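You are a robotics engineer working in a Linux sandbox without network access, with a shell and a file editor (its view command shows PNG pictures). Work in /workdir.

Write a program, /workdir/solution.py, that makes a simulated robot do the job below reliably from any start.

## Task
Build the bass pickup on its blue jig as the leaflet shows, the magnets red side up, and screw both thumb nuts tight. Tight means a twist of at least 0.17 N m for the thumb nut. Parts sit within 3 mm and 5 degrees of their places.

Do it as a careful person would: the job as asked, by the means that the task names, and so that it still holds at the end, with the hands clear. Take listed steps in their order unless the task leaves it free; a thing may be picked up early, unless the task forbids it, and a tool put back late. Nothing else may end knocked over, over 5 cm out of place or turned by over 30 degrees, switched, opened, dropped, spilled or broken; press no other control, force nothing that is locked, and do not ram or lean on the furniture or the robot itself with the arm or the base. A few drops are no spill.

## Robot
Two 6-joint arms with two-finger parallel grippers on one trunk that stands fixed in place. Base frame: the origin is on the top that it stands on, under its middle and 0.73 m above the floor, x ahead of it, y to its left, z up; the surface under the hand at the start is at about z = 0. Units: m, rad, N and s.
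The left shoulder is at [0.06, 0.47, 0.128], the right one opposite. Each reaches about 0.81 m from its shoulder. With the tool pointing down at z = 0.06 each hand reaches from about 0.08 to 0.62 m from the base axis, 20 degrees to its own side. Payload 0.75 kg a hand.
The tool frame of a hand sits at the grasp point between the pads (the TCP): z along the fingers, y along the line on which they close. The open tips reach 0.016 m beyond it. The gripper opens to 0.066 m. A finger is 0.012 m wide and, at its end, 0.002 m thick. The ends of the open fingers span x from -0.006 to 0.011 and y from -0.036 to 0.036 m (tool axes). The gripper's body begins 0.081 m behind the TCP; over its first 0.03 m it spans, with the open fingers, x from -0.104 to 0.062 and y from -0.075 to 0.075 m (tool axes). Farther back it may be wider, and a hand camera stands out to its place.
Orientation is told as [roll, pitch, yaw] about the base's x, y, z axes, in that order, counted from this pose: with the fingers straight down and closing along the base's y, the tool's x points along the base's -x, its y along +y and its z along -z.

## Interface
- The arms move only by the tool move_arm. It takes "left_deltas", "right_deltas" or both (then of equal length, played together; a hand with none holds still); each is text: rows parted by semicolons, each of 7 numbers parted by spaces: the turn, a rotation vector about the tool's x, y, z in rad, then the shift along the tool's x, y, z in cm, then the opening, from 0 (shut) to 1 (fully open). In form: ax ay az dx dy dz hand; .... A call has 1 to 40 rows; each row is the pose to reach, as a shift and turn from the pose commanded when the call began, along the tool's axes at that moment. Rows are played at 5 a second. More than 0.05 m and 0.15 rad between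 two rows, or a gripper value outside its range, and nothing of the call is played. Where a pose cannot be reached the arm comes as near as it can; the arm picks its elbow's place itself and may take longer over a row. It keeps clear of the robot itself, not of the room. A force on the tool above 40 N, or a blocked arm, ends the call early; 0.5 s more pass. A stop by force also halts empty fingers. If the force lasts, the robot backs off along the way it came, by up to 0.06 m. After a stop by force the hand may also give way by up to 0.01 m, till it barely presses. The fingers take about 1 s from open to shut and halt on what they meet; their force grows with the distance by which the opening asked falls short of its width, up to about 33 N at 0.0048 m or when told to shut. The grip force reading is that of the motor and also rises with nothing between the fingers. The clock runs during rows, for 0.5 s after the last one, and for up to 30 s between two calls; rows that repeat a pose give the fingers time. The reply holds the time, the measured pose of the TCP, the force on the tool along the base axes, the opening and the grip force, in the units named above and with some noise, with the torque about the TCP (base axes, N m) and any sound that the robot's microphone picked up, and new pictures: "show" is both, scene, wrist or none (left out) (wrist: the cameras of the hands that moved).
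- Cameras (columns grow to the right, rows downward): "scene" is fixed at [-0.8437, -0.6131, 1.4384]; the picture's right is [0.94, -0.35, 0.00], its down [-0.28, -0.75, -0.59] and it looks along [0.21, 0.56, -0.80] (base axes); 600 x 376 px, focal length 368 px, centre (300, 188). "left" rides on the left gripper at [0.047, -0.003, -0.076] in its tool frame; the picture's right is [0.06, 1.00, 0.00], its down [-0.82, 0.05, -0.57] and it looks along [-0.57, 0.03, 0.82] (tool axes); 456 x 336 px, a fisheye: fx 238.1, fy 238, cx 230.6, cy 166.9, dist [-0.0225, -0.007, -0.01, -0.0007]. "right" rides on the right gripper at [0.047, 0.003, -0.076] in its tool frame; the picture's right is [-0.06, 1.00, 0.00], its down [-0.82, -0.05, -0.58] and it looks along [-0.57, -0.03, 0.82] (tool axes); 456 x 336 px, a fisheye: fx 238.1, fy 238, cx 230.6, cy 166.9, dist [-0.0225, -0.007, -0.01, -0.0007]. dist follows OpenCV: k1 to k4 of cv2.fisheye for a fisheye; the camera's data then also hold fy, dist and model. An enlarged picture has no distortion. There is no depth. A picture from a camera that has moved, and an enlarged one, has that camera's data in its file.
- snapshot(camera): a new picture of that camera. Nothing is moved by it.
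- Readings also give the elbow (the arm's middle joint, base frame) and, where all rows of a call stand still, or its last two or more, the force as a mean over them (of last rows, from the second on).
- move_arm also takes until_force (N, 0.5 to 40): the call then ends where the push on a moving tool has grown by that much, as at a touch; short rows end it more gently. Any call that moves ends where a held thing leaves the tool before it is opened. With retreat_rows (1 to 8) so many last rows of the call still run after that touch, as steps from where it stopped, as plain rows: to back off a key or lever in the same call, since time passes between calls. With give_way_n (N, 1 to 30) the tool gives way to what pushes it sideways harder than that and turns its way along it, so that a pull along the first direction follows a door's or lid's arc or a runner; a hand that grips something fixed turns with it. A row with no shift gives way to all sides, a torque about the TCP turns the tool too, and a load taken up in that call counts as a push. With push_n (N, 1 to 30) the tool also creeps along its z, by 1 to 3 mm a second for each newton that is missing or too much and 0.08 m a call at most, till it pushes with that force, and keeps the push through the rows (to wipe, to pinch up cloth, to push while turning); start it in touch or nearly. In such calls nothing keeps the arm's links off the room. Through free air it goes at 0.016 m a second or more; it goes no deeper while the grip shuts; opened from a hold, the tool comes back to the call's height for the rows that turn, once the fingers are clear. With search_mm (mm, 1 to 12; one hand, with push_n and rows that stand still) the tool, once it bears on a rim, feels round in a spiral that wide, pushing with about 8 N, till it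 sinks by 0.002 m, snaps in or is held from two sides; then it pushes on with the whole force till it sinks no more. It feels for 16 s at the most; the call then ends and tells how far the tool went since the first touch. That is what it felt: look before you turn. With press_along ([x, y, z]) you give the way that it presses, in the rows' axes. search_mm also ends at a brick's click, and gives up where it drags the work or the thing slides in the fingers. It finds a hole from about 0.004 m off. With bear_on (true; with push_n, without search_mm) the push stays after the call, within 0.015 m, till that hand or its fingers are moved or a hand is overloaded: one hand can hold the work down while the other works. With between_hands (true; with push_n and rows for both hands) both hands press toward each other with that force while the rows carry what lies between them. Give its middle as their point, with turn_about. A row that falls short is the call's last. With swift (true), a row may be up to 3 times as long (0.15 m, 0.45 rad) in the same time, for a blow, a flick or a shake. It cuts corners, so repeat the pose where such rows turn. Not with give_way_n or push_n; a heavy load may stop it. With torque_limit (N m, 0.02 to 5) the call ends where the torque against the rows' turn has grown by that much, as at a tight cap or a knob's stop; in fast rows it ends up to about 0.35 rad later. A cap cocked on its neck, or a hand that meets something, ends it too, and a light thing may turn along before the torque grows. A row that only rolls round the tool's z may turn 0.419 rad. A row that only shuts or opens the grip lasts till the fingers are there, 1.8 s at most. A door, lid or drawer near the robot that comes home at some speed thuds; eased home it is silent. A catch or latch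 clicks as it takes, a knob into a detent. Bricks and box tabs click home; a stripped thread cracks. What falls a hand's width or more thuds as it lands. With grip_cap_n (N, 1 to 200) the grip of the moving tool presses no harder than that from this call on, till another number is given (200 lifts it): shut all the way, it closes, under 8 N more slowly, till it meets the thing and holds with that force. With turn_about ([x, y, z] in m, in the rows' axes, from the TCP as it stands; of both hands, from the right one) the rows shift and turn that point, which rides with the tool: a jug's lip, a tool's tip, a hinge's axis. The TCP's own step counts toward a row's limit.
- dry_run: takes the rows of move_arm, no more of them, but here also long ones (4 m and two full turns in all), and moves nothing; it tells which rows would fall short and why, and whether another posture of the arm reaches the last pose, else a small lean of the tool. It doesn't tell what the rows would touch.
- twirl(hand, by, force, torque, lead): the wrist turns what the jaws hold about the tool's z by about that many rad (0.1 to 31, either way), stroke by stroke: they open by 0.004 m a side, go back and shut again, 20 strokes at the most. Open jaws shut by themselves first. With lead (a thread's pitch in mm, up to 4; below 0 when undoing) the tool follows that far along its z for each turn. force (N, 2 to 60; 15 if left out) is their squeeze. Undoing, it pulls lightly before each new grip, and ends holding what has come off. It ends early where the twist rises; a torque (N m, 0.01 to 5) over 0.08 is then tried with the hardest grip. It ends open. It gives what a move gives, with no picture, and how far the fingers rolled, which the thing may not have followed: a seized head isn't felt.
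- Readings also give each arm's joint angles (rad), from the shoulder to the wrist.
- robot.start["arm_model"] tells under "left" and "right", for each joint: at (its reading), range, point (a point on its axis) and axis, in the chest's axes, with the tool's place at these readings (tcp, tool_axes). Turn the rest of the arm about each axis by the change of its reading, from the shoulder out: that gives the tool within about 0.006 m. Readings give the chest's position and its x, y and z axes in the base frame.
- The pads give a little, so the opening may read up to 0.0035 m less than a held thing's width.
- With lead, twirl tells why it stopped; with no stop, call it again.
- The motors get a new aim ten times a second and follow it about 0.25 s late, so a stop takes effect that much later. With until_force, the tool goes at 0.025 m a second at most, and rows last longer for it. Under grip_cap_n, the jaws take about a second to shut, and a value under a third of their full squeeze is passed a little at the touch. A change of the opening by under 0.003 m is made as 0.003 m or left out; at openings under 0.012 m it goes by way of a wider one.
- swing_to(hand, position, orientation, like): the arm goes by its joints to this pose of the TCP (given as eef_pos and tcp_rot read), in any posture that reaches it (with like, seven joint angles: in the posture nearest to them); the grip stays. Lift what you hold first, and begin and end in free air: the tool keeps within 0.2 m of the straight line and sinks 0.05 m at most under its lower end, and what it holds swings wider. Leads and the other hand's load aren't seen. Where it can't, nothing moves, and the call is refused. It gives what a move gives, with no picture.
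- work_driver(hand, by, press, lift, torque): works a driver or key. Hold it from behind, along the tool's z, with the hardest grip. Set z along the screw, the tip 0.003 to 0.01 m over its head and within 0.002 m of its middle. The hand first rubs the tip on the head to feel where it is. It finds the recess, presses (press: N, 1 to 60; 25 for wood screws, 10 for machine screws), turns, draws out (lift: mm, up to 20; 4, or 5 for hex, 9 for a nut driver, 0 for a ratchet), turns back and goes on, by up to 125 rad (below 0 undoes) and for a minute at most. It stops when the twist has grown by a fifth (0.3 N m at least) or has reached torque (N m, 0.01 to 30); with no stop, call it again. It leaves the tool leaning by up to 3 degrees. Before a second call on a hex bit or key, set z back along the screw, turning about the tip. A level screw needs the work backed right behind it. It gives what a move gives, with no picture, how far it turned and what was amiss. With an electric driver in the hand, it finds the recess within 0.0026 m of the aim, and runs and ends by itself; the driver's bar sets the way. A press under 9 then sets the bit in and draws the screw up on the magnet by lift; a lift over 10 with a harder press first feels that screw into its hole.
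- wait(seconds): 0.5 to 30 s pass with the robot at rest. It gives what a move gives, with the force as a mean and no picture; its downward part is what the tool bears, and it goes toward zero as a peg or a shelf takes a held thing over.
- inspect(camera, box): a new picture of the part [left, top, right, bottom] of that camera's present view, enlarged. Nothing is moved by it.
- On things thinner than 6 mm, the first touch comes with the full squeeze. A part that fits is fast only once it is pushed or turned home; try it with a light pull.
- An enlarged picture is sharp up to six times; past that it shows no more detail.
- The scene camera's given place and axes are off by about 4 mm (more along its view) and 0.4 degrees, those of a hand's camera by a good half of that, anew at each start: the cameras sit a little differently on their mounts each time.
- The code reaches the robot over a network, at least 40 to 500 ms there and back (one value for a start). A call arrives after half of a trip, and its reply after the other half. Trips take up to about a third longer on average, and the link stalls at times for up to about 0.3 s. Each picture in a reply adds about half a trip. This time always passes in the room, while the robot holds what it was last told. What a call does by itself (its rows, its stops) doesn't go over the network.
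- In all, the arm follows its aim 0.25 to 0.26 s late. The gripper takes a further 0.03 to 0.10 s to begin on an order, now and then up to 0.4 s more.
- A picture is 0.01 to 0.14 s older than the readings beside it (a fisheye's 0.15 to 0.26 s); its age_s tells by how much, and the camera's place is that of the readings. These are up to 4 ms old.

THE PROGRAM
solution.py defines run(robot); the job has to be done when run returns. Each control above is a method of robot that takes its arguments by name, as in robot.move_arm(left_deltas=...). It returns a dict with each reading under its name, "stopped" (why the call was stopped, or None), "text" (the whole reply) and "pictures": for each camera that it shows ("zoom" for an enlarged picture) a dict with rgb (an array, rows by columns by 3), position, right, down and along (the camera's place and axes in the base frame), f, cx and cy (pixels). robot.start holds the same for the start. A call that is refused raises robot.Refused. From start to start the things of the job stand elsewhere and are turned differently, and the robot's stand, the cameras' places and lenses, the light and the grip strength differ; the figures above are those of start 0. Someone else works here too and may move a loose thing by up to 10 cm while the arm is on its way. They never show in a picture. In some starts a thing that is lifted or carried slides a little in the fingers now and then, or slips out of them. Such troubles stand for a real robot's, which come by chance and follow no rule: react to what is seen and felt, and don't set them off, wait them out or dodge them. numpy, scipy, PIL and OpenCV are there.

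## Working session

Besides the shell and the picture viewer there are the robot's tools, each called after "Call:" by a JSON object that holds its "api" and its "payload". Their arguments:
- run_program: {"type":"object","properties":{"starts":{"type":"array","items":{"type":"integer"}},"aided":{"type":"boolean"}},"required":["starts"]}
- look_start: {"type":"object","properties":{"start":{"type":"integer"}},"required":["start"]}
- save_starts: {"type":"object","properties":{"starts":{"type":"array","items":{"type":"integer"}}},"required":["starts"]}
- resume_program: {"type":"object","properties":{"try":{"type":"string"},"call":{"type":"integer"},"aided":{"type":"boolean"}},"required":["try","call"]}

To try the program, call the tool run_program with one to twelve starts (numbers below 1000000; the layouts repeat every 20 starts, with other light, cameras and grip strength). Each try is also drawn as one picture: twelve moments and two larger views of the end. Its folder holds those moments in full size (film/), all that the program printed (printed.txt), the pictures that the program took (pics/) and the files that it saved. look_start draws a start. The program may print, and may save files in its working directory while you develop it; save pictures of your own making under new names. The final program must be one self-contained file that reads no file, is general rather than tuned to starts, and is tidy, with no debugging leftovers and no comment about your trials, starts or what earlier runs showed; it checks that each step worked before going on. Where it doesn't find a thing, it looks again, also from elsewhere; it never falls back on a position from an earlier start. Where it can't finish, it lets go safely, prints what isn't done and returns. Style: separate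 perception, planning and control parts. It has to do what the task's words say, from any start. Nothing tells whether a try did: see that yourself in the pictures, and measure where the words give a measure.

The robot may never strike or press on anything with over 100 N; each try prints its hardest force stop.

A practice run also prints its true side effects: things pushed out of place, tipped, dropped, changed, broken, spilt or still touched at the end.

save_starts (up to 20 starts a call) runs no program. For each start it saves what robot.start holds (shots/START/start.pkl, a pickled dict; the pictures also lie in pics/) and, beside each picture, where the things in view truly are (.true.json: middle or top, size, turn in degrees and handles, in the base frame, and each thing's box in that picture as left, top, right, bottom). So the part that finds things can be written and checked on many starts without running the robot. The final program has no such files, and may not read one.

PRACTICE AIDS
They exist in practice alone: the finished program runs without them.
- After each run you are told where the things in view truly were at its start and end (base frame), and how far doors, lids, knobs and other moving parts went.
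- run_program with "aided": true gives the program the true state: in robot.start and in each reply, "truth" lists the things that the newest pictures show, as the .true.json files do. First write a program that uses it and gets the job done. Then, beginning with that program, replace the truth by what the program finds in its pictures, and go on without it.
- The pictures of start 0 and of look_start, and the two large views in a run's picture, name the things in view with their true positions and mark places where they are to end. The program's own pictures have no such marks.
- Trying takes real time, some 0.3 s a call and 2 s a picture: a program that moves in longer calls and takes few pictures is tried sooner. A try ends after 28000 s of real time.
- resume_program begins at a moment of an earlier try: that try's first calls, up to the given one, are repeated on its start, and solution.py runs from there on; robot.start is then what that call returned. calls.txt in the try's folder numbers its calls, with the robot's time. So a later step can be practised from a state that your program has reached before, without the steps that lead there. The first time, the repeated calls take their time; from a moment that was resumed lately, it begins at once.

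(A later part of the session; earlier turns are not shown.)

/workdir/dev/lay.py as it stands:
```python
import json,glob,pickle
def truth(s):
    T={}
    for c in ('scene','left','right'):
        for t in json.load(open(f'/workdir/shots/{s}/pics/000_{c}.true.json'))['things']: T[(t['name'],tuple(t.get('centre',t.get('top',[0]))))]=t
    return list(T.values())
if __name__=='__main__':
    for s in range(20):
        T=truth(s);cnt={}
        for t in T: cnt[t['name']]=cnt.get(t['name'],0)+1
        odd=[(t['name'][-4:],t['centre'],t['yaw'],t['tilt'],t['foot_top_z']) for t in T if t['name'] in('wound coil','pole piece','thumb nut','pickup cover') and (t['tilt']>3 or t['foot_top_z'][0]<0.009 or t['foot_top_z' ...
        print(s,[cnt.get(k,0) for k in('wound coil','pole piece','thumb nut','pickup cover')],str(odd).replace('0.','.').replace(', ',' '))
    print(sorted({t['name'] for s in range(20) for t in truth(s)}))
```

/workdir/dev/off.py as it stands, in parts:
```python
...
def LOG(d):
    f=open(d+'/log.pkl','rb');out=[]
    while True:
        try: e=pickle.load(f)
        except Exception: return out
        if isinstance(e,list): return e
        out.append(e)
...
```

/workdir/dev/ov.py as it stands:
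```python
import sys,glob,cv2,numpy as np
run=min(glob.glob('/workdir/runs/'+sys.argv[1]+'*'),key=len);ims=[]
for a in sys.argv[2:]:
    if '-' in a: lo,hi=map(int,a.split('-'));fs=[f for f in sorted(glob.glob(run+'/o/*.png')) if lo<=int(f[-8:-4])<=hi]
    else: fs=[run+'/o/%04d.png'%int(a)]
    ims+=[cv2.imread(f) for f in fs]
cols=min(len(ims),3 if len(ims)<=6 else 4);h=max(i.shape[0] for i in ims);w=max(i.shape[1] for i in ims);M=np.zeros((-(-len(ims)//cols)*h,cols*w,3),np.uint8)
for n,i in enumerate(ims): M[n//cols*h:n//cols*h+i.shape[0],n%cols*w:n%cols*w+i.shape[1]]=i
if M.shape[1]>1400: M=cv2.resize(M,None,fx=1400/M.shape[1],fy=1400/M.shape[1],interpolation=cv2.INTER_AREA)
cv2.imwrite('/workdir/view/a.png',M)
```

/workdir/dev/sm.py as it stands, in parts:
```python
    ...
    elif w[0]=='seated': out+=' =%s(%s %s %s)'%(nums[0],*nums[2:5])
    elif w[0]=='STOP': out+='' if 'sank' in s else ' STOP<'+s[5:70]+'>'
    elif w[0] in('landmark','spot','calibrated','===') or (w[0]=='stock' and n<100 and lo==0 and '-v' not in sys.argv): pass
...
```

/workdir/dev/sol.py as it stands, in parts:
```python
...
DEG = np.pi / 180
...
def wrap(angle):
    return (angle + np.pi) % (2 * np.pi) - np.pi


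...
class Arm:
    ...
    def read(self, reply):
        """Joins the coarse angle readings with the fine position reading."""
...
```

```bash
cd /workdir; cat dev/cen.py dev/rv.py dev/off.py; python3 dev/ov.py 022_start1 171-202
```

```text
"""survey views of a recorded run, with the bench state after calibration"""
from rv import *
from lay import truth
import time
def census(run):
    d=min(glob.glob('/workdir/runs/'+run+'*'),key=len);log=LOG(d);st=log[0][2]
    S=pickle.load(open(d+'/states.pkl','rb'));n0=min(S);S=S[n0]
    class R: start=st
    b=Builder(R);restore(b,S);arms={a.side:a for a in b.crew.arms.values()};V=[];n=0
    for name,kw,r in log[1:]:
        if name=='mark': continue
        n+=1
        if n>n0: break
        if 'left_eef_pos' in r:
            for a in arms.values(): a.read(r)
        if name=='inspect' and tuple(kw['box'])==Scout.SURVEY_BOX:
            a=arms[kw['camera']];v=View(r['pictures']['zoom'],a.linkage,a.q.copy(),a.width);v.n=n;V.append(v)
    s=int(d.split('start')[1])%20;T=truth(s);fy=truth_of(T,'spacer frame')[0]['centre'][1];off=shift(*(b.bench.jig[:2,3]-[.32,fy-.205]))
    for t in T:t['at']=carry(off,t['centre'])
    return b,V,T
"""Rebuild views of a recorded run: V=views(run) -> {call: View}"""
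from off import *
import os
def views(run):
    d=min(glob.glob('/workdir/runs/'+run+'*'),key=len)
    log=LOG(d);st=log[0][2]
    class R: start=st
    arms={s:Arm(R,s) for s in('left','right')};V={};n=0
    shown={s['n']:s for s in pickle.load(open(d+'/extra.pkl','rb'))[1]}
    for name,kw,r in log[1:]:
        if name=='mark': continue
        if name=='resume': n=kw['n']
        else: n+=1
        if 'left_eef_pos' in r:
            for a in arms.values(): a.read(r)
        if name in('inspect','snapshot') and n in shown:
            a=arms[kw['camera']];pic=list(r['pictures'].values())[0];s=shown[n]
            a.linkage.errors=s['errors']
            v=View(pic,a.linkage,a.q.copy(),a.width);v.side=a.side;v.truth=r.get('truth');v.n=n
            v.others=[Thing(SHAPES[k],m) for k,m in s['others']];v.found=[(SHAPES[k],m) for k,m in s['found']];V[n]=v
    return V
import sys,pickle,glob; sys.path.insert(0,'/workdir/dev')
from sol import *
np.set_printoptions(linewidth=200,suppress=True,precision=2)
def truth_of(things,name): return [t for t in things if t['name']==name]
def top_pose(t): return shift(t['centre'][0], t['centre'][1], t['foot_top_z'][1]) @ rot_z(t['yaw'] * DEG)
def LOG(d):
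    f=open(d+'/log.pkl','rb');out=[]
    while True:
        try: e=pickle.load(f)
        except Exception: return out
        if isinstance(e,list): return e
        out.append(e)
def load(run):
    """views with tags from a recorded run"""
    log=pickle.load(open(f'/workdir/runs/{run}/log.pkl','rb'));st=log[0][2]
    class R: start=st
    arms={s:Arm(R,s) for s in('left','right')};V=[];tag=None;n=0;mk={}
    for name,kw,r in log[1:]:
        if name=='mark': tag=kw['tag'];mk=kw;continue
        n+=1
        if 'left_eef_pos' in r:
            for a in arms.values(): a.read(r)
        if name in('inspect','snapshot') and kw['camera']!='scene':
            a=arms[kw['camera']];pic=list(r['pictures'].values())[0]
            v=View(pic,a.linkage,a.q.copy(),a.width);v.tag=tag;v.side=a.side;v.truth=r.get('truth');v.n=n;v.mark=mk;V.append(v)
    return st,arms,V
def overlay(v,items,k=1.0,fingers=True,label=''):
    im=np.ascontiguousarray(cv2.resize(v.rgb,None,fx=k,fy=k,interpolation=cv2.INTER_CUBIC))
    for c,(sh,m) in zip(itertools.cycle([(0,255,0),(255,0,255),(0,255,255),(255,255,0)]),items):
        e=v.edges_of(sh,m)
        for p in (v.pixels(carry(m,e[:,:3]))+0.5)*k:
            x,y=int(p[0]),int(p[1]); im[y:y+1+(k>1.4),x:x+1+(k>1.4)]=c
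    im=np.ascontiguousarray(im[::-1,::-1]); cv2.putText(im,str(label),(3,12),0,0.42,(0,255,0),1); return im
def sheet(ims,cols,out='/workdir/view/a.png',k=1):
    h=max(i.shape[0] for i in ims);w=max(i.shape[1] for i in ims);rows=-(-len(ims)//cols);M=np.zeros((rows*h,min(cols,len(ims))*w,3),np.uint8)
    for n,i in enumerate(ims): M[n//cols*h:n//cols*h+i.shape[0],n%cols*w:n%cols*w+i.shape[1]]=i
    if k!=1: M=cv2.resize(M,None,fx=k,fy=k,interpolation=cv2.INTER_AREA)
    cv2.imwrite(out,M[...,::-1])
def ortho(v,z,x0,x1,y0,y1,res=0.25*MM):
    X,Y=np.meshgrid(np.arange(x1,x0,-res),np.arange(y1,y0,-res),indexing='ij')
    px=v.pixels(np.dstack([X,Y,np.full_like(X,z)]));im=sample(v.rgb,px);im[~v.lens.holds(px)]=0;return im
```

View /workdir/view/a.png

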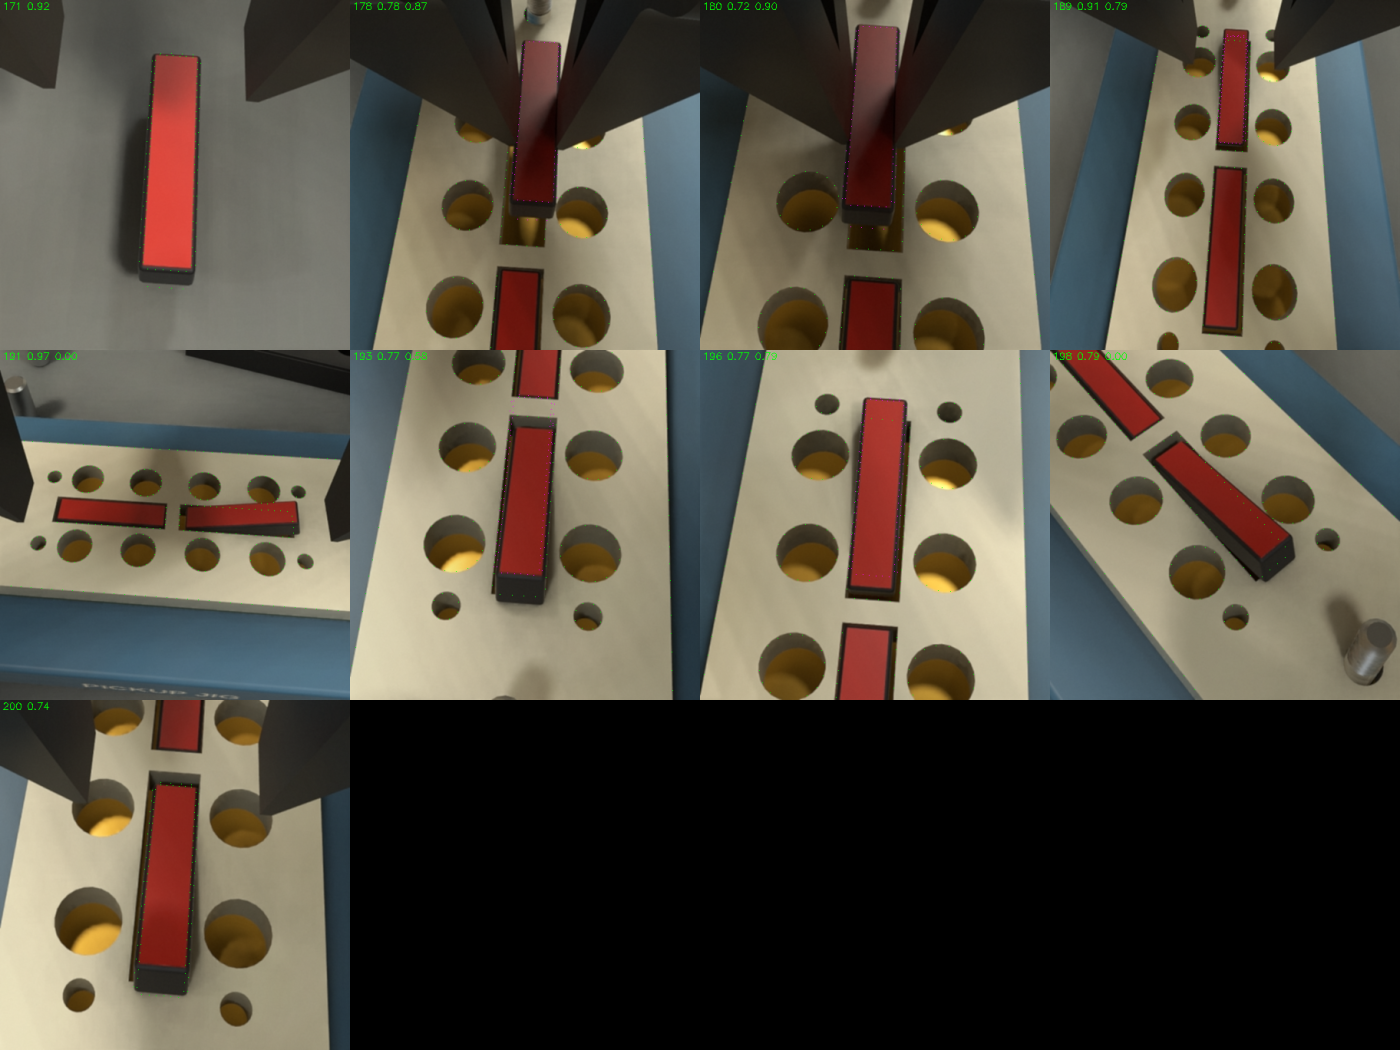

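```bash
cd /workdir; cat > /tmp/p.py <<'E'
import re
s=open('/workdir/dev/sm.py').read()
s=s.replace("    elif w[0]=='STOP':","    elif w[0]=='nut': out+=' n%s(%s %s)'%(nums[0][1:],nums[4],nums[5])\n    elif w[0]=='eased': pass\n    elif w[0]=='TWIST': out+=' TW(%s %s %s %s)'%(w[1],w[2][0],w[3][:-3],' '.join(x[:-3] for x in w[6::2]))\n    elif w[0]=='STOP' and 'torque' in s: out+=' TQ'\n    elif w[0]=='STOP':")
open('/workdir/dev/sm.py','w').write(s)
E
python3 /tmp/p.py; for s in 0 2 7; do echo "#### $s"; python3 dev/sm.py 022_start$s 90 | cut -c1-700 | grep -vE "^[0-9]+ [0-9]+s (piece|magnet|baseplate|frame)[^{F]{0,165}$"; done
```

```text
#### 0
 {stock spacer frame ((0.95 312 236 24) (0.64 312 217 24) (0.63 312 255 24))} {stock pickup cover ((0.88 423 29 19) (0.54 423 48 19) (0.49 422 10 19))} {stock baseplate ((0.90 227 237 21) (0.79 379 -205 10) (0.62 227 250 21))} {stock wound coil ((0.88 421 -208 22) (0.65 156 -165 16) (0.64 422 -189 22) (0.50 419 -246 23))} {stock bar magnet ((0.99 385 200 22) (0.98 386 270 22) (0.44 205 -154 16) (0.40 335 233 15))} {stock thumb nut ((0.83 126 -61 12) (0.80 190 110 25) (0.37 132 -75 14) (0.37 267 -157 23))} {stock pole piece ((0.82 371 -276 24) (0.80 226 -261 24) (0.79 309 -248 24) (0.77 378 -48 23) (0.76 212 -131 23) (0.75 457 -240 24) (0.73 432 -107 24) }
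113 252s frame#1 L c0.01 L0/0: see0.96(0.2 0.5 -0.3) s2 s1 G48.8 h.78 k.97 h.83 k.98 s2 in24.6/0.1 in13.9/0.1 in7.1/0.1 FELT(-0.5 0.6 -7.6) in-0.8/0.1 k.93 =0.94(0.7 0.1 -0.5)
157 342s magnet#3 L c0.31 L0/0: see0.80(-0.2 0.1 -0.2) s1 s2 G6.7 h.77 k.77 h.73 k.70 s3 in9.7/6.4 in9.0/6.4 FELT(-2.2 -0.4 -3.0) in6.0/6.4 k.83 =0.97(-0.2 0.4 2.0) k.83 =0.77(0.0 0.1 5.5) k.75 =0.00(0.0 0.0 0.0) k.68 =0.64(-0.1 0.2 1.4) k.71 =0.73(-0.0 0.2 8.1) k.76 =0.00(0.0 0.0 0.0)
191 423s magnet#3 L c1.75 L0/0: see0.66(-2.7 0.1 -0.3) s4!(-0.3 1.3 -1.0) s5!(-1.1 1.0 0.2) G6.7 h.74(-1.0 -1.2 -13.5 218.8) k.75 h.84 k.67 s6 in5.3/2.5 in3.7/2.5 k.86 =0.81(0.0 0.3 1.7) k.86 =0.83(-0.1 0.1 0.6)
223 476s coil#4 R SPOT c4.43 L7/7: see0.94(0.1 0.6 -2.6)
226 486s coil#4 R SPOT c4.28 L4/4: see0.92(-0.2 0.6 -0.5) s1 s1 G24.1 h.91(0.7 0.1 -42.3 6.8) s2 {set down [203.5 25.4 38.0] [202.4 25.6 34.4]}
246 522s coil#4 L c5.19 L40/18: see0.70(-1.8 -0.8 -10.2)
252 536s coil#4 L c1.78 L22/0: see0.94(-0.5 0.4 -2.2) s0 s2 G20.7 h.89 k.86 h.88 k.88 s1 in2.7/0.0 in0.0/0.0 k.87 =0.93(0.3 0.2 -0.4)
273 573s coil#5 R c1.46 L0/0: see0.90(-0.3 0.2 -1.3) s0 s2 G20.7 h.93 k.54 h.90 k.63 h.89 k.81 s2 h.92 k.00 in4.0/3.8 h.90 k.92 s7!(-1.0 -2.8 -1.2) h.89 k.93 s7!(1.4 1.2 1.0) h.86 k.99 s7!(-0.6 -0.1 -5.2) h.89 k.98 in3.8/3.7 k.91 =0.92(-0.3 -0.4 0.3) k.91 =0.90(-0.5 -0.1 -0.1)
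350 702s piece#7 R c0.35 L9/9: see0.83(-0.3 0.1 -0.2) s1 s0 G8.1 h.48 k.83 h.76(5.0 -7.1 20.7 206.9) k.82 h.61(-1.9 0.1 -2.3 -14.7) k.92 s7 in24.0/0.9 in15.9/0.9 in8.8/0.9 in5.9/0.9 FELT(0.1 -1.0 -3.6) in2.3/0.9 k.92 =0.70(0.0 -0.3 22.2) k.91 =0.85(-0.5 0.1 0.7)
490 967s piece#13 R c0.13 L0/0: see0.72(0.6 -0.4 -0.8) s0 s4 G8.1 h.91 k.90 h.91 k.83 s2 in16.1/4.7 in3.9/4.7 k.87 =0.91(-0.1 -0.3 -0.0) k.96 =0.91(-0.0 -0.4 0.4) k.87 =0.00(0.0 0.0 0.0) k.96 =0.87(-0.0 -0.4 0.4) k.87 =0.00(0.0 0.0 0.0) k.96 =0.93(0.0 -0.4 0.6) k.87 =0.87(0.1 0.0 0.3) k.96 =0.95(-0.1 0.1 0.7) k.87 =0.83(0.1 -0.2 -0.3) k.87 =0.84(0.2 -0.2 -0.4)
515 1013s cover#14 L c0.08 L0/0: see0.82(-0.2 -0.2 -0.8) s1 s1 G50.0 h.82 k.98 h.81 k.98 s6 in13.7/0.1 in2.4/0.1 in0.9/0.1 k.94 =0.79(1.0 0.4 1.2)
542 1060s nut#15 R SPOT c1.16 L18/18: see0.68(-0.3 0.3 -0.3) s1 s1 G22.6 h.73 s0 {set down [223.8 20.2 37.2] [224.5 21.5 38.0]}
562 1101s nut#15 L c0.04 L0/0: see0.73(-0.1 0.1 -0.0) s1 s0 G22.6 h.79 k.97 h.76 k.98 s1 in12.2/5.5 in6.2/5.5 n.68(1.1 1.3) s1 n.69(-1.0 1.4) s4 n.58(-1.9 -0.1) s1 n.70(-0.9 -0.4) s1 n.58(-1.1 1.5) s2 n.68(-0.1 1.2) s1 n.71(-0.6 0.5) s0 TQ n.65(-0.7 0.5) s1 TW(0.24 F -50 ) n.66(0.3 0.3) s2 TQ TW(0.24 T -11 ) n.64(-0.1 1.6) s0 TQ TW(0.24 T -9 )
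661 1285s nut#16 R c0.01 L0/0: see0.64(-0.2 -0.2 -0.9) s0 s0 G22.6 h.82 k.87 h.81 k.83 s2 in12.2/5.5 in5.3/5.5 n.69(0.6 1.0) s0 n.64(-1.7 1.0) s4 n.67(0.2 2.0) s3 n.68(-1.1 3.6) s3 n.64(-1.5 -1.0) s2 n.58(-0.6 -0.8) s4 n.59(-0.1 0.3) s0 TQ n.72(-0.9 0.4) s2 TW(0.24 F 51 -127) n.70(-1.2 0.9) s2 TW(0.24 F 50 -144) n.62(0.9 1.2) s3 TW(0.24 F 50 -149) {Traceback (most recent call last):}
  File "solution.py", line 2290, in run
    try: _body(REC)
         ~~~~~^^^^^
  File "solution.py", line 2282, in _body
    b.assemble(); checkpoint(b); b.retighten()
    ~~~~~~~~~~^^
  File "solution.py", line 2036, in assemble
    self._work_on(seat)
    ~~~~~~~~~~~~~^^^^^^
  File "solution.py", line 2064, in _work_on
    return self._build_in(arm) if move.seat else self._set_down(arm, move.place)
           ~~~~~~~~~~~~~~^^^^^
  File "solution.py", line 2172, in _build_in
    return self._screw_on(fitting) if seat.thread else self._leave_in(fitting)
           ~~~~~~~~~~~~~~^^^^^^^^^
  File "solution.py", line 2183, in _screw_on
    screwing.screw_down()
    ~~~~~~~~~~~~~~~~~~~^^
  File "solution.py", line 1955, in screw_down
    self.tight = self.snug and self._tighten()
                               ~~~~~~~~~~~~~^^
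  File "solution.py", line 2003, in _tighten
    arm.ease()
    ~~~~~~~~^^
  File "solution.py", line 1471, in ease
    self.read(self.robot.swing_to(hand=self.side, position=self.sent[:3, 3].tolist(), orientation=angles.tolist(),
              ~~~~~~~~~~~~~~~~~~~^^^^^^^^^^^^^^^^^^^^^^^^^^^^^^^^^^^^^^^^^^^^^^^^^^^^^^^^^^^^^^^^^^^^^^^^^^^^^^^^^
                                  like=list(self.reply[self.side + "_joint angles"])))
                                  ^^^^^^^^^^^^^^^^^^^^^^^^^^^^^^^^^^^^^^^^^^^^^^^^^^^
  File "solution.py", line 2220, in call
    _dog(900); r = f(**kw); _dog(900); s.n += 1; s.t = r.get('time', s.t)
                            ~~~~^^^^^
  File "solution.py", line 2212, in _dog
    if _time.time() - _T0 > LIMIT: _bark()
                                   ~~~~~^^
  File "solution.py", line 2207, in _bark
    def _bark(*a): raise Halt('WATCHDOG')
                   ^^^^^^^^^^^^^^^^^^^^^^
<run_path>.Halt: WATCHDOG
 {real 2700 s, cpu 83 s, 270 MB}
#### 2
 {stock spacer frame ((0.98 319 239 24) (0.64 319 220 24) (0.64 319 258 24))} {stock pickup cover ((0.91 379 356 20) (0.53 360 355 20) (0.51 397 358 20))} {stock baseplate ((0.93 234 239 21) (0.65 234 252 21) (0.55 351 7 9))} {stock wound coil ((0.87 277 -170 27) (0.63 155 -126 10) (0.59 277 -151 27) (0.40 279 -189 28))} {stock bar magnet ((1.03 392 274 22) (1.00 392 204 22) (0.39 214 -151 16) (0.33 215 -189 17))} {stock thumb nut ((0.83 204 114 24) (0.80 232 -27 25) (0.38 498 -24 25) (0.35 221 -153 23))} {stock pole piece ((0.78 399 5 23) (0.73 432 -237 25) (0.73 247 -210 24) (0.72 421 -36 24) (0.70 443 -105 24) (0.70 478 -249 24) (0.68 339 -290 24) (0.}
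168 334s magnet#3 L c0.31 L0/0: see0.92(-0.4 -0.1 0.4) s0 s1 G6.8 h.76 k.76 h.76(-0.0 -0.5 7.8 43.2) k.68 s2 in5.2/5.4 k.82 =0.83(-0.2 0.2 4.4) k.82 =0.73(0.2 -0.1 0.8) k.76 =0.84(-0.1 -0.5 1.8)
189 370s coil#4 R SPOT c1.76 L9/9: see0.85(-0.4 1.4 -0.8) s1 s1 G13.2 h.88 s0 {set down [241.6 41.1 24.8] [240.6 41.6 23.0]}
208 412s coil#4 L SPOT c9.01 L36/54: see0.88(-1.8 -0.8 0.5) s2 s1 G13.2 h.87 s0 {set down [389.0 140.2 55.3] [388.0 141.2 56.0]}
230 458s coil#4 R SPOT c6.79 L45/45: see0.95(-2.3 -1.3 0.3) s1 s3 G20.9 h.86 s1 {set down [234.2 44.8 28.7] [234.2 44.4 29.9]}
255 508s coil#4 L c0.27 L0/0: see0.08(-0.4 -0.7 1.0) {stock wound coil ((0.86 252 136 22) (0.63 254 155 23) (0.46 251 98 23))}
270 541s coil#4 L c2.25 L23/9: see0.93(-0.1 0.8 -0.5) s0 s0 G20.9 h.92 k.94 h.92 k.90 s0 in0.3/0.0 k.86 =0.96(-0.4 -0.2 -0.4)
286 572s coil#5 R c1.63 L0/0: see0.94(-0.0 -0.0 -0.3) s0 s1 G20.9 h.93 k.94 h.91 k.95 s7!(-1.0 -0.4 0.4) h.91 k.94 s1 h.94 k.96 in5.3/3.6 h.88 k.99 s2 h.94 k.00 in3.4/3.7 k.99 =0.90(-0.2 0.3 0.0) k.99 =0.95(0.2 0.0 0.1)
412 799s piece#10 R c0.34 L9/9: see0.81(-1.4 -0.5 0.1) s0 s2 G8.1 h.77(1.0 0.1 8.6 255.6) k.87 h.75 k.92 s3 in21.3/8.2 in21.1/8.2 FELT(-2.1 -2.1 -13.8) in7.2/8.2 k.82(2.3 0.2 1.2) =0.98(-0.1 -0.5 -1.0)
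481 941s piece#13 R c0.93 L9/9: see0.82(0.7 -1.5 3.2) s1 s3 G8.1 h.92 k.97 h.93 k.82 s1 in19.9/5.9 in9.6/5.9 in5.0/5.9 k.94 =0.93(0.1 -0.2 0.1) k.89 =0.86(0.1 -0.2 0.6) k.94 =0.96(0.1 -0.1 0.3) k.89 =0.91(-0.1 0.0 1.1) k.94 =0.94(-0.0 -0.0 0.2) k.89 =0.91(-0.1 -0.1 1.0) k.94 =0.99(-0.5 0.3 0.2) k.89 =0.91(-0.0 0.0 0.2)
504 982s cover#14 L c0.02 L0/0: see0.91(0.4 0.2 0.8) s0 s1 G50.2 h.87 k.90(-2.6 -0.1 -1.0) h.86 k.89 s1 in16.4/0.1 in11.8/0.1 FELT(-1.0 0.6 -5.2) in-0.3/0.1 k.88(3.5 0.1 0.2) =0.89(-0.4 -0.1 -0.3)
527 1031s nut#15 L c0.01 L0/0: see0.71(-0.6 0.0 0.1) s0 s0 G22.4 h.83 k.93(3.1 0.2 -1.1) h.79 k.99 s0 in9.8/5.5 in6.8/5.5 n.65(1.0 -0.6) s1 n.65(-1.2 -1.0) s1 n.68(-0.9 0.5) s0 n.66(-0.9 -0.3) s1 n.63(-0.1 0.7) s0 n.70(-2.0 0.1) s2 n.58(-1.0 -1.0) s1 TQ n.62(-0.3 -0.3) s1 TW(0.24 F -50 179) n.72(0.9 1.4) s1 TW(0.24 F -51 166) n.73(-0.3 1.5) s1 TW(0.24 F -50 162) n.66(0.6 1.9) s1 TQ TW(0.22 T -12 160) n.65(-1.2 1.0) s1 TQ TW(0.20 T -15 159)
631 1199s nut#16 R c0.00 L0/0: see0.70(-1.5 -0.1 0.1) s0 s1 G22.7 h.87 k.84 h.84 k.92 s1 in7.8/5.5 in6.1/5.5 n.66(0.9 0.1) s0 n.65(-0.8 -0.9) s2 n.72(-1.1 -1.5) s3 n.66(-1.4 1.3) s1 n.68(-1.0 -0.2) s0 {Traceback (most recent call last):}
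  File "solution.py", line 2290, in run
    try: _body(REC)
         ~~~~~^^^^^
  File "solution.py", line 2282, in _body
    b.assemble(); checkpoint(b); b.retighten()
    ~~~~~~~~~~^^
  File "solution.py", line 2036, in assemble
    self._work_on(seat)
    ~~~~~~~~~~~~~^^^^^^
  File "solution.py", line 2064, in _work_on
    return self._build_in(arm) if move.seat else self._set_down(arm, move.place)
           ~~~~~~~~~~~~~~^^^^^
  File "solution.py", line 2172, in _build_in
    return self._screw_on(fitting) if seat.thread else self._leave_in(fitting)
           ~~~~~~~~~~~~~~^^^^^^^^^
  File "solution.py", line 2183, in _screw_on
    screwing.screw_down()
    ~~~~~~~~~~~~~~~~~~~^^
  File "solution.py", line 1954, in screw_down
    self.snug = self.snug or self._run_down()
                             ~~~~~~~~~~~~~~^^
  File "solution.py", line 1983, in _run_down
    if not self._take_hold(2 * np.pi, 0.4 * MM):
           ~~~~~~~~~~~~~~~^^^^^^^^^^^^^^^^^^^^^
  File "solution.py", line 1972, in _take_hold
    arm.grip(0)
    ~~~~~~~~^^^
  File "solution.py", line 1496, in grip
    self.play([self.aim] * 2, width)
    ~~~~~~~~~^^^^^^^^^^^^^^^^^^^^^^^
  File "solution.py", line 1364, in play
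    if not self._send([difference(self.sent, self._command_for(q)) for q in part], part[-1], options):
           ~~~~~~~~~~^^^^^^^^^^^^^^^^^^^^^^^^^^^^^^^^^^^^^^^^^^^^^^^^^^^^^^^^^^^^^^^^^^^^^^^^^^^^^^^^
  File "solution.py", line 1372, in _send
    self.read(self.robot.move_arm(**{self.side + "_deltas": rows}, **options))
              ~~~~~~~~~~~~~~~~~~~^^^^^^^^^^^^^^^^^^^^^^^^^^^^^^^^^^^^^^^^^^^^
  File "solution.py", line 2220, in call
    _dog(900); r = f(**kw); _dog(900); s.n += 1; s.t = r.get('time', s.t)
                            ~~~~^^^^^
  File "solution.py", line 2212, in _dog
    if _time.time() - _T0 > LIMIT: _bark()
                                   ~~~~~^^
  File "solution.py", line 2207, in _bark
    def _bark(*a): raise Halt('WATCHDOG')
                   ^^^^^^^^^^^^^^^^^^^^^^
<run_path>.Halt: WATCHDOG
 {real 2702 s, cpu 88 s, 271 MB}
#### 7
 {stock spacer frame ((0.94 312 290 24) (0.62 312 271 24) (0.61 312 309 24))} {stock pickup cover ((0.85 459 71 18) (0.45 462 90 18) (0.45 457 52 17))} {stock baseplate ((0.91 227 290 21) (0.70 338 72 12) (0.63 227 303 21))} {stock wound coil ((0.90 351 -229 22) (0.86 450 -67 25) (0.71 370 -230 22) (0.70 332 -228 22))} {stock bar magnet ((0.98 385 325 22) (0.93 385 256 22) (0.41 209 -99 16) (0.40 209 -137 16))} {stock thumb nut ((0.81 184 -23 24) (0.76 189 118 25) (0.37 272 -101 18) (0.37 517 -65 31))} {stock pole piece ((0.80 200 -144 24) (0.76 280 -216 24) (0.76 343 -20 23) (0.73 387 176 24) (0.72 482 -209 23) (0.70 401 -267 24) (0.70 494 -154 23) (} {stock pole piece ((0.57 313 224 11) (0
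92 177s baseplate#0 L c0.06 L0/0: see0.85(0.8 -0.1 -0.8) s0 s1 G49.1 h.80 k.91 h.80 k.90 s3 in23.0/2.3 in13.6/2.3 in12.2/2.3 FELT(0.1 0.2 -11.7) in0.9/2.3 k.85 =0.92(-0.0 0.3 -1.1)
167 336s magnet#3 L c0.31 L0/0: see0.91(-0.4 -0.3 0.3) s1 s3 G6.6 h.74(-0.5 2.8 -8.7 -14.6) k.77 h.72 k.68 s3 in9.1/7.3 in6.1/7.3 k.90 =0.82(0.0 0.4 3.4) k.90 =0.88(-0.1 0.3 1.2) k.77 =0.79(0.1 -0.1 0.9)
193 380s coil#4 R c3.46 L18/18: see0.95(-0.8 -0.0 -0.5) s1 s5!(-1.5 -0.9 -1.9)
206 405s coil#4 R SPOT c3.04 L9/9: see0.89(0.1 -6.7 -1.4)
208 408s coil#4 R SPOT c1.68 L22/0: see0.96(-0.2 -0.6 -0.4) s1 s1 G21.1 h.93 s1 {set down [226.6 56.2 28.8] [227.8 56.2 29.9]}
228 447s coil#4 L c0.15 L0/0: see0.92(-0.2 0.2 -1.0) s1 s1 G20.7 h.89 k.90 h.87 k.90 s3 in2.5/0.0 in2.2/0.0 FELT(-1.3 2.1 -2.3) in0.1/0.0 k.91 =0.95(-0.4 -0.2 -0.7)
253 504s coil#5 R SPOT c0.14 L0/0: see0.66(-0.5 0.0 1.2) s3 s5!(-0.8 -0.4 -1.2) G20.7 h.95(0.6 -1.4 9.1 -64.4) s1 {set down [226.6 54.7 28.4] [227.8 56.2 29.9]}
279 552s coil#5 L c1.53 L0/0: see0.10(-0.1 -0.2 0.0) {stock wound coil ((0.83 259 -2 21) (0.59 257 17 21) (0.59 261 -21 21))}
293 580s coil#5 L SPOT c3.27 L22/0: see0.91(0.4 1.3 -1.8) s1 s0 G20.7 h.88 s0 {set down [227.6 76.5 32.5] [227.7 76.2 29.9]}
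308 614s coil#5 L c1.68 L0/0: see0.90(0.1 -0.1 -0.7) s0 s5!(-1.1 0.4 0.4) G20.7 h.91 k.99 h.92 k.95 s2 h.91 k.93 in3.4/3.5 k.93 =0.67(-0.3 -0.5 2.4) k.93 =0.93(-0.7 -0.0 -0.2) k.94 =0.77(0.3 0.5 2.2) k.94 =0.94(0.5 -0.5 -1.2)
337 666s piece#6 L c0.98 L18/18: see0.91(0.2 0.2 -2.8) s0 s5!(-0.5 0.7 -0.4) G8.2 h.89(0.2 0.4 -10.7 104.3) k.99 h.90 k.95 s6 in21.3/8.0 in20.2/8.0 FELT(8.7 0.2 0.5) in21.2/8.0 h.84 k.43 h.83 k.86 s0 in21.2/8.8 in13.5/8.8 in11.8/8.8 FELT(-0.4 0.0 -4.5) in7.6/8.8 k.89 =0.93(-0.1 0.4 -1.0)
375 748s piece#7 R c1.17 L18/18: see0.90(-0.5 0.0 -0.3) s1 s0 G8.2 h.97 k.99(0.3 0.5 -2.1) h.92(0.1 -0.1 6.0 96.8) k.86 s7!(0.9 -1.5 -0.7) h.93 k.99 s0 in16.8/7.2 in6.8/7.2 k.93 =0.98(0.1 -0.2 0.3)
403 798s piece#8 L c0.15 L0/0: see0.85(1.1 0.1 -0.5) s4!(-0.6 1.3 -0.5) s1 G7.8 h.81(-0.3 0.3 26.7 -80.1) k.88 h.62 k.83 s1 in23.6/5.6 in21.4/5.6 FELT(-4.9 2.8 -16.0) in5.5/5.6 k.87 =0.89(0.4 -0.3 0.5)
450 885s piece#10 R c0.96 L18/18: see0.92(0.2 0.2 0.1) s1 s2 G8.2 h.93(-0.0 -1.0 10.7 98.6) k.94 h.92 k.94 s0 in22.4/6.6 in21.3/6.6 FELT(0.9 -3.0 -15.7) in5.8/6.6 k.90 =0.95(-0.5 -0.3 0.5)
473 941s piece#11 R c0.57 L9/9: see0.79(0.3 0.0 -0.9) s1 s0 G8.2 h.79(0.8 -1.0 6.4 255.8) k.83 h.79 k.89 s4 in21.0/7.1 in20.9/7.1 FELT(-2.2 -4.8 -15.3) in5.5/7.1 k.95 =0.97(-0.2 -0.3 0.1)
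517 1027s piece#13 R c0.35 L9/9: see0.76(0.1 -0.6 -1.1) s0 s0 G8.2 h.89 k.81 h.93 k.91 s1 in19.0/5.3 in5.1/5.3 k.83 =0.94(-0.0 0.0 0.5) k.96 =0.93(-0.0 -0.2 0.3) k.83 =0.00(0.0 0.0 0.0) k.96 =0.91(0.0 -0.1 0.1) k.83 =0.00(0.0 0.0 0.0) k.96 =0.95(0.0 0.0 0.0) k.83 =0.93(0.1 -0.0 0.2) k.96 =0.93(-0.1 -0.3 0.7) k.92 =0.90(-0.4 -0.1 0.3) k.92 =0.89(-0.4 -0.1 0.1)
537 1065s cover#14 L c0.02 L0/0: see0.87(0.7 0.4 -1.2) s0 s5!(1.0 -0.8 0.3) G49.9 h.84 k.96 h.84 k.95 s2 in14.9/0.0 in3.6/0.0 in0.8/0.0 k.89 =0.89(-0.5 -0.4 1.6)
563 1112s nut#15 R SPOT c0.49 L0/0: see0.63(-0.7 0.3 -0.5) s1 s0 G22.6 h.68 s0 {set down [207.3 56.7 36.7] [207.8 56.2 38.0]}
580 1144s nut#15 L c0.07 L0/0: see0.67(-0.8 0.4 -0.3) s0 s1 G22.6 h.88 k.87 h.83 k.89 s1 in8.8/5.5 in6.2/5.5 n.71(0.5 0.8) s0 n.66(-0.7 0.1) s0 n.67(-1.2 -0.5) s0 n.67(-0.7 -0.6) s1 n.63(-0.2 1.3) s2 n.69(-0.9 -0.0) s0 n.66(-1.6 0.1) s0 TQ n.63(-0.9 0.0) s4!(0.4 0.0 1.4) TW(0.24 F -50 85) n.60(0.2 0.8) s2 TW(0.24 F -51 74) n.63(0.8 1.6) s3 TW(0.24 F -50 65) n.70(-0.6 1.8) s1 TQ TW(0.22 T -45 62) n.65(-0.1 2.1) s2 TQ TW(0.20 T -12 62)
694 1339s nut#16 L c0.02 L0/0: see0.64(0.8 -1.1 -0.5) s0 s2 G23.0 STOP<row 5 (left hand): the held thing left the tool ()> {LOST 0.00} {stock thumb nut ((0.78 208 57 23) (0.36 208 47 24) (0.34 213 46 14))}
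711 1369s nut#16 L c0.09 L0/0: {Traceback (most recent call last):}
  File "solution.py", line 2290, in run
    try: _body(REC)
         ~~~~~^^^^^
  File "solution.py", line 2282, in _body
    b.assemble(); checkpoint(b); b.retighten()
    ~~~~~~~~~~^^
  File "solution.py", line 2036, in assemble
    self._work_on(seat)
    ~~~~~~~~~~~~~^^^^^^
  File "solution.py", line 2063, in _work_on
    if self._pick(arm, part):
       ~~~~~~~~~~^^^^^^^^^^^
  File "solution.py", line 2074, in _pick
    if not self.crew.travel(arm, arm.linkage.joints_for(pick.pose @ grasp.tool @ shift(z=-STANDOFF)), pick.opening):
           ~~~~~~~~~~~~~~~~^^^^^^^^^^^^^^^^^^^^^^^^^^^^^^^^^^^^^^^^^^^^^^^^^^^^^^^^^^^^^^^^^^^^^^^^^^^^^^^^^^^^^^^^
  File "solution.py", line 1531, in travel
    return q is not None and self._go(arm, q, width)
                             ~~~~~~~~^^^^^^^^^^^^^^^
  File "solution.py", line 1539, in _go
    return arm.follow(route, 0.035, width, free=True)
           ~~~~~~~~~~^^^^^^^^^^^^^^^^^^^^^^^^^^^^^^^^
  File "solution.py", line 1406, in follow
    return self.play(led + [led[-1], path[-1]], width, **options)
           ~~~~~~~~~^^^^^^^^^^^^^^^^^^^^^^^^^^^^^^^^^^^^^^^^^^^^^
  File "solution.py", line 1364, in play
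    if not self._send([difference(self.sent, self._command_for(q)) for q in part], part[-1], options):
           ~~~~~~~~~~^^^^^^^^^^^^^^^^^^^^^^^^^^^^^^^^^^^^^^^^^^^^^^^^^^^^^^^^^^^^^^^^^^^^^^^^^^^^^^^^
  File "solution.py", line 1372, in _send
    self.read(self.robot.move_arm(**{self.side + "_deltas": rows}, **options))
              ~~~~~~~~~~~~~~~~~~~^^^^^^^^^^^^^^^^^^^^^^^^^^^^^^^^^^^^^^^^^^^^
  File "solution.py", line 2220, in call
    _dog(900); r = f(**kw); _dog(900); s.n += 1; s.t = r.get('time', s.t)
                            ~~~~^^^^^
  File "solution.py", line 2212, in _dog
    if _time.time() - _T0 > LIMIT: _bark()
                                   ~~~~~^^
  File "solution.py", line 2207, in _bark
    def _bark(*a): raise Halt('WATCHDOG')
                   ^^^^^^^^^^^^^^^^^^^^^^
<run_path>.Halt: WATCHDOG
 {real 2712 s, cpu 82 s, 272 MB}
```

```bash
cd /workdir; for s in 0 1 2 3 4 6 7 8 10 13 16 17; do echo -n "$s: "; grep gripped runs/022_start$s/dev.txt | awk '{printf "%s ",$5}' | cut -c1-100; echo; grep "landmark" runs/022_start$s/dev.txt | sed -E 's/.* ([01]\.[0-9]+) \[.*/\1/' | tr '\n' ' '; echo; done; cat src/35_calib.py src/30_kin.py
```

```text
0: 32.60 32.90 32.60 32.90 32.90 32.80 32.90 33.40 33.00 32.80 32.70 33.40 32.90 33.20 32.90 33.10 32.9

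0.96 0.99 0.99 0.96 0.97 0.98 0.97 0.89 0.93 0.99 0.99 0.98 0.98 0.99 1.00 0.90 0.94 0.95 
1: 22.60 23.30 22.80 23.20 22.40 

0.87 0.95 0.95 0.93 0.90 0.92 0.91 0.94 0.94 0.96 0.92 0.94 0.95 0.97 0.91 0.85 0.94 0.94 
2: 28.80 28.90 29.10 29.10 29.20 29.30 28.90 29.30 29.10 29.20 28.90 29.10 29.40 29.50 29.30 28.50 29.0

0.96 0.99 0.99 0.97 0.98 0.99 0.95 0.87 0.94 0.98 0.98 0.99 0.98 0.99 0.99 0.95 0.96 0.97 
3: 32.50 33.40 33.10 33.00 33.40 33.20 33.60 

0.93 0.93 0.96 0.96 0.93 0.96 0.92 0.92 0.97 0.98 0.98 0.97 0.98 0.98 0.96 0.90 0.96 0.94 
4: 33.10 32.90 33.00 32.70 32.80 33.10 33.00 

0.98 0.98 0.99 0.98 0.98 0.99 0.97 0.92 0.98 0.95 0.92 0.96 0.95 0.96 0.94 0.88 0.93 0.93 
6: 22.70 22.60 23.50 22.80 23.60 23.20 22.90 23.30 23.20 23.30 23.10 23.20 23.20 

0.93 0.94 0.98 0.96 0.95 0.97 0.95 0.91 0.96 0.98 0.98 0.99 0.98 0.99 0.99 0.93 0.96 0.97 
7: 32.60 33.20 33.40 33.10 33.20 33.40 32.50 33.00 33.60 32.60 33.00 33.20 33.00 33.10 33.10 32.90 33.1

0.93 0.95 0.99 0.96 0.96 0.98 0.85 0.84 0.93 0.98 0.97 0.99 0.97 0.97 0.96 0.97 0.96 0.95 
8: 33.10 32.60 33.80 32.10 33.50 33.00 33.10 32.80 33.10 

0.93 0.98 0.97 0.96 0.95 0.96 0.93 0.93 0.96 0.97 0.93 0.98 0.98 0.99 0.99 0.52 0.95 0.97 
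10: 25.10 25.00 24.70 25.40 24.90 25.00 25.20 24.90 24.40 25.50 24.60 25.10 25.10 24.90 24.80 25.10 25.3

0.92 0.99 0.99 0.98 0.97 0.99 0.92 0.92 0.94 0.98 0.98 0.99 0.97 0.98 0.99 0.95 0.97 0.86 
13: 32.20 33.50 33.20 32.90 32.80 33.20 32.40 33.00 33.00 33.40 32.50 32.90 33.00 33.30 32.80 

0.95 0.99 0.98 0.98 0.96 0.98 0.95 0.93 0.90 0.95 0.95 0.95 0.96 0.96 0.91 0.83 0.93 0.85 
16: 20.90 20.60 21.00 20.60 21.00 20.70 21.20 20.90 20.50 

0.93 0.95 0.96 0.94 0.92 0.94 0.90 0.93 0.97 0.98 0.98 0.99 0.98 0.99 0.99 0.94 0.96 0.96 
17: 26.90 26.90 26.30 27.00 27.20 26.80 27.30 27.30 26.90 26.90 27.40 27.00 27.10 

0.97 0.99 1.00 0.96 0.98 0.99 0.95 0.94 0.96 0.95 0.96 0.95 0.95 0.97 0.93 0.88 0.94 0.96 


TOPS = {FRAME: BOARD_TOP + REST_HEIGHT + 8 * MM, HOLDER: HOLDER_TOP, JIG: JIG_TOP}


@dataclass
class Record:
    """A shape's pose in the frame of the camera that saw it."""
    view: View
    shape: Shape
    relative: np.ndarray
    weight: np.ndarray

    def miss(self, errors, places):
        """From where it is seen to where it is; the fingers are where the tool is."""
        tool = self.view.linkage.true_tool(self.view.q, errors)
        return difference(tool @ self.view.linkage.true_mount(errors) @ self.relative, places.get(self.shape, tool))


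class Calibration:
    """Finds the arms' errors from sightings of the fingers and of level things at rest."""

    FLOOR = np.diag(np.r_[[0.15 * MM] * 3, [1e-3] * 3] ** 2)

    def __init__(self, linkages):
        self.linkages = linkages
        self.records = []
        self.places = {}

    def add(self, view, sighting):
        weight = np.linalg.inv(np.linalg.cholesky(sighting.covariance / 4 + self.FLOOR))
        self.records.append(Record(view, sighting.shape, view.from_base @ sighting.pose, weight))

    def solve(self):
        """Sets the linkages' errors and refines the places, whose heights are taken as known."""
        size = len(Linkage.SPREAD) * len(self.linkages)

        def unpack(x):
            errors = Linkage.EXPECTED + x[:size].reshape(len(self.linkages), -1) * Linkage.SPREAD
            moves = x[size:].reshape(-1, 4) * (0.1, 0.1, 0.3 * MM, 0.5)
            places = {shape: shift(*move[:2], move[2] + TOPS[shape] - m[2, 3]) @ m @ rot_z(move[3])
                      for (shape, m), move in zip(self.places.items(), moves)}
            return dict(zip(self.linkages, errors)), places

        def misses(x):
            errors, places = unpack(x)
            return np.concatenate([x] + [record.weight @ record.miss(errors[record.view.linkage], places)
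                                         for record in self.records])

        x = least_squares(misses, np.zeros(size + 4 * len(self.places)), x_scale=20, max_nfev=4).x
        errors, self.places = unpack(least_squares(misses, x, loss="cauchy", f_scale=2.5, max_nfev=6).x)
        for linkage in self.linkages:
            linkage.errors = errors[linkage]

    def agreeing(self, first):
        """How many of the records from this one on fit the solution."""
        return sum(np.linalg.norm(record.miss(record.view.linkage.errors, self.places)[:3]) < 3 * MM
                   for record in self.records[first:])


# ======================================================================================
# The arms' geometry and its calibration
# ======================================================================================

class Linkage:
    """An arm's joints, and how its true pose differs from what the motors read."""

    JOINTS = [0, 1, 3, 4, 5, 6]
    MOST_SWING, MOST_FOLD = 1.32, 2.45      # farther than this, shoulder and elbow near the trunk
    PLAY = np.array([0.015, 0.03, 0.03, 0.1, 0.05, 0.15])       # kept in hand for corrections, rad
    # Joint offsets, camera shift, camera turn, and sag of shoulder, elbow and wrist.
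    EXPECTED = np.r_[np.zeros(12), 0.2, 0.25, 0.0]
    SPREAD = np.r_[[0.025] * 5, 0.05, [0.003] * 3, [0.005] * 3, 0.3, 0.3, 0.4]

    def __init__(self, start, side):
        model = start["arm_model"][side]
        chest = pose(np.array(start["chest axes"]).T, start["chest position"])
        self.zero = np.array(model["at"])[self.JOINTS]
        self.limits = np.array(model["range"])[self.JOINTS] + (0.06, -0.06)
        self.limits[[0, 2], 1] = self.MOST_SWING, self.MOST_FOLD
        self.points = carry(chest, np.array(model["point"])[self.JOINTS])
        self.axes = unit(np.array(model["axis"])[self.JOINTS] @ chest[:3, :3].T)
        axes = Rotation.from_matrix(np.array(model["tool_axes"]).T).as_matrix()
        self.tool = chest @ pose(axes, model["tcp"])
        self.shoulder, elbow, wrist = self.points[[1, 2, 4]]
        self.upper, self.fore, self.hand = np.linalg.norm(np.diff([self.shoulder, elbow, wrist, self.tool[:3, 3]], axis=0), axis=1)
        self.signs = np.sign([self.axes[0] @ UP, 1, 1, self.axes[3] @ (wrist - elbow), 1, self.axes[5] @ self.tool[:3, 2]])
        self.origin = self.zero - self.signs * self._angles(self.tool)
        self.mount = inverse(self.tool) @ camera_pose(start["pictures"][side])
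        self.errors = self.EXPECTED.copy()

    def forward(self, q):
        """The tool's pose and the Jacobian at these joint angles."""
        m, points, axes = np.eye(4), np.empty((6, 3)), np.empty((6, 3))
        for j in range(6):
            points[j], axes[j] = carry(m, self.points[j]), m[:3, :3] @ self.axes[j]
            step = turn(self.axes[j] * (q[j] - self.zero[j]))
            step[:3, 3] = self.points[j] - step[:3, :3] @ self.points[j]
            m = m @ step
        m = m @ self.tool
        return m, np.vstack([np.cross(axes, m[:3, 3] - points).T, axes.T])

    def stretch(self, tool):
        """The share of its full length that the arm needs for this pose."""
        return np.linalg.norm(tool[:3, 3] - self.hand * tool[:3, 2] - self.shoulder) / (self.upper + self.fore)

    def _angles(self, tool):
        """The elbow-up solution, as plain angles between the links."""
        x, y, z = tool[:3, 3] - self.hand * tool[:3, 2] - self.shoulder
        azimuth, span = np.arctan2(y, x), np.linalg.norm((x, y, z))
        fold = np.arccos(np.clip((span ** 2 - self.upper ** 2 - self.fore ** 2) / (2 * self.upper * self.fore), -1, 1))
        slant = np.arccos(z / span) - np.arctan2(self.fore * np.sin(fold), self.upper + self.fore * np.cos(fold))
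        out = np.array([np.cos(azimuth), np.sin(azimuth), 0])
        forearm = np.sin(slant + fold) * out + np.cos(slant + fold) * UP
        hinge = unit(np.cross(forearm, tool[:3, 2]))
        return np.array([azimuth, slant, fold, angle_about(forearm, np.cross(UP, out), hinge),
                         angle_about(hinge, forearm, tool[:3, 2]), angle_about(tool[:3, 2], hinge, tool[:3, 1])])

    def joints_for(self, target):
        """The readings at which the tool truly has this pose, or None if it is out of range."""
        if self.stretch(target) > 0.993:
            return None
        q = wrap(self.origin + self.signs * self._angles(target))
        q = q - self.bend(q - self.errors[:6], self.errors)
        inside = (q > self.limits[:, 0]).all() and (q < self.limits[:, 1]).all()
        return q if inside and q[2] > self.origin[2] + 0.15 and q[4] > 0.25 else None

    def droop(self, q):
        """How far the arm's weight pulls each motor off its aim."""
        m, jacobian = self.forward(q)
        hand, wrist = (-jacobian[2] - np.cross(jacobian[3:].T, -back * m[:3, 2])[:, 2] for back in (0.13, 0.2))
        return hand * (0, 0.019, 0.046, 0.1, 0.07, 0) + np.eye(6)[1] * 0.036 * (wrist[1] - wrist[2])

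    def bend(self, q, errors):
        """True joint angles less read ones."""
        return errors[:6] + np.r_[0, errors[12:14], errors[14], errors[14], 0] * self.droop(q)

    def true_tool(self, q, errors=None):
        errors = self.errors if errors is None else errors
        return self.forward(q + self.bend(q, errors))[0]

    def true_mount(self, errors=None):
        errors = self.errors if errors is None else errors
        return nudge(errors[6:12]) @ self.mount

    def true_camera(self, q):
        return self.true_tool(q) @ self.true_mount()
```

```bash
cd /workdir/dev; cat > nt.py <<'E'
import sys
from off import *
for run in sys.argv[1:]:
    d=min(glob.glob('/workdir/runs/'+run+'*'),key=len);log=LOG(d);st=log[0][2];print('##',run)
    last=None;n=0;prev=st;pend=None;yaw={}
    for name,kw,r in log[1:]:
        if name=='resume': n=kw['n'];prev=r;continue
        n+=1
        if r.get('truth') and pend:
            T=[t for t in r['truth'] if t['name']=='thumb nut' and np.hypot(*(np.array(t['centre'][:2])-pend[1][:2]))<0.02]
            if T:
                k=round(T[0]['centre'][1],2);y=T[0]['yaw'];print(pend[0],'| nut %6.1f z %.1f'%(wrap((y-yaw.get(k,y))*DEG)/DEG,T[0]['centre'][2]*1e3));yaw[k]=y;pend=None
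        if name=='move_arm' and 'torque_limit' in kw:
            s='left' if 'left_deltas' in kw else 'right'
            dp=(np.array(r[s+'_eef_pos'])-prev[s+'_eef_pos'])*1e3
            if pend: print(pend[0])
            pend=('%d %s lim %.2f %s roll %6.1f dp %s w %.1f>%.1f F %.0f tq %.2f>%.2f f %s'%(n,s[0],kw['torque_limit'],'T' if r['stopped'] else '-',(r[s+'_joint angles'][6]-prev[s+'_joint angles'][6])/DEG,np.round(dp,1),prev[s+'_gripper_width']*1e3,r[s+'_gripper_width']*1e3,r[s+'_grip_force'],prev[s+'_wrist_torque'][2],r[s+'_wrist_torque'][2],np.round(r[s+'_ft_force'])),np.array(r[s+'_eef_pos']))
        if 'left_eef_pos' in r: prev=r
    if pend: print(pend[0])
E
python3 nt.py 022_start0 022_start2 022_start10 022_start7 | grep -v "lim 0.08 - "
```

```text
Traceback (most recent call last):
  File "/workdir/dev/nt.py", line 2, in <module>
    from off import *
  File "/workdir/dev/off.py", line 2, in <module>
    from sol import *
  File "/workdir/dev/sol.py", line 14, in <module>
    from scipy.optimize import least_squares
  File "scipy/linalg/_cythonized_array_utils.pyx", line 11, in init scipy.linalg._cythonized_array_utils
  File "/workdir/dev/nt.py", line 4, in <module>
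    d=min(glob.glob('/workdir/runs/'+run+'*'),key=len);log=LOG(d);st=log[0][2];print('##',run)
                                                           ^^^
NameError: name 'LOG' is not defined
```

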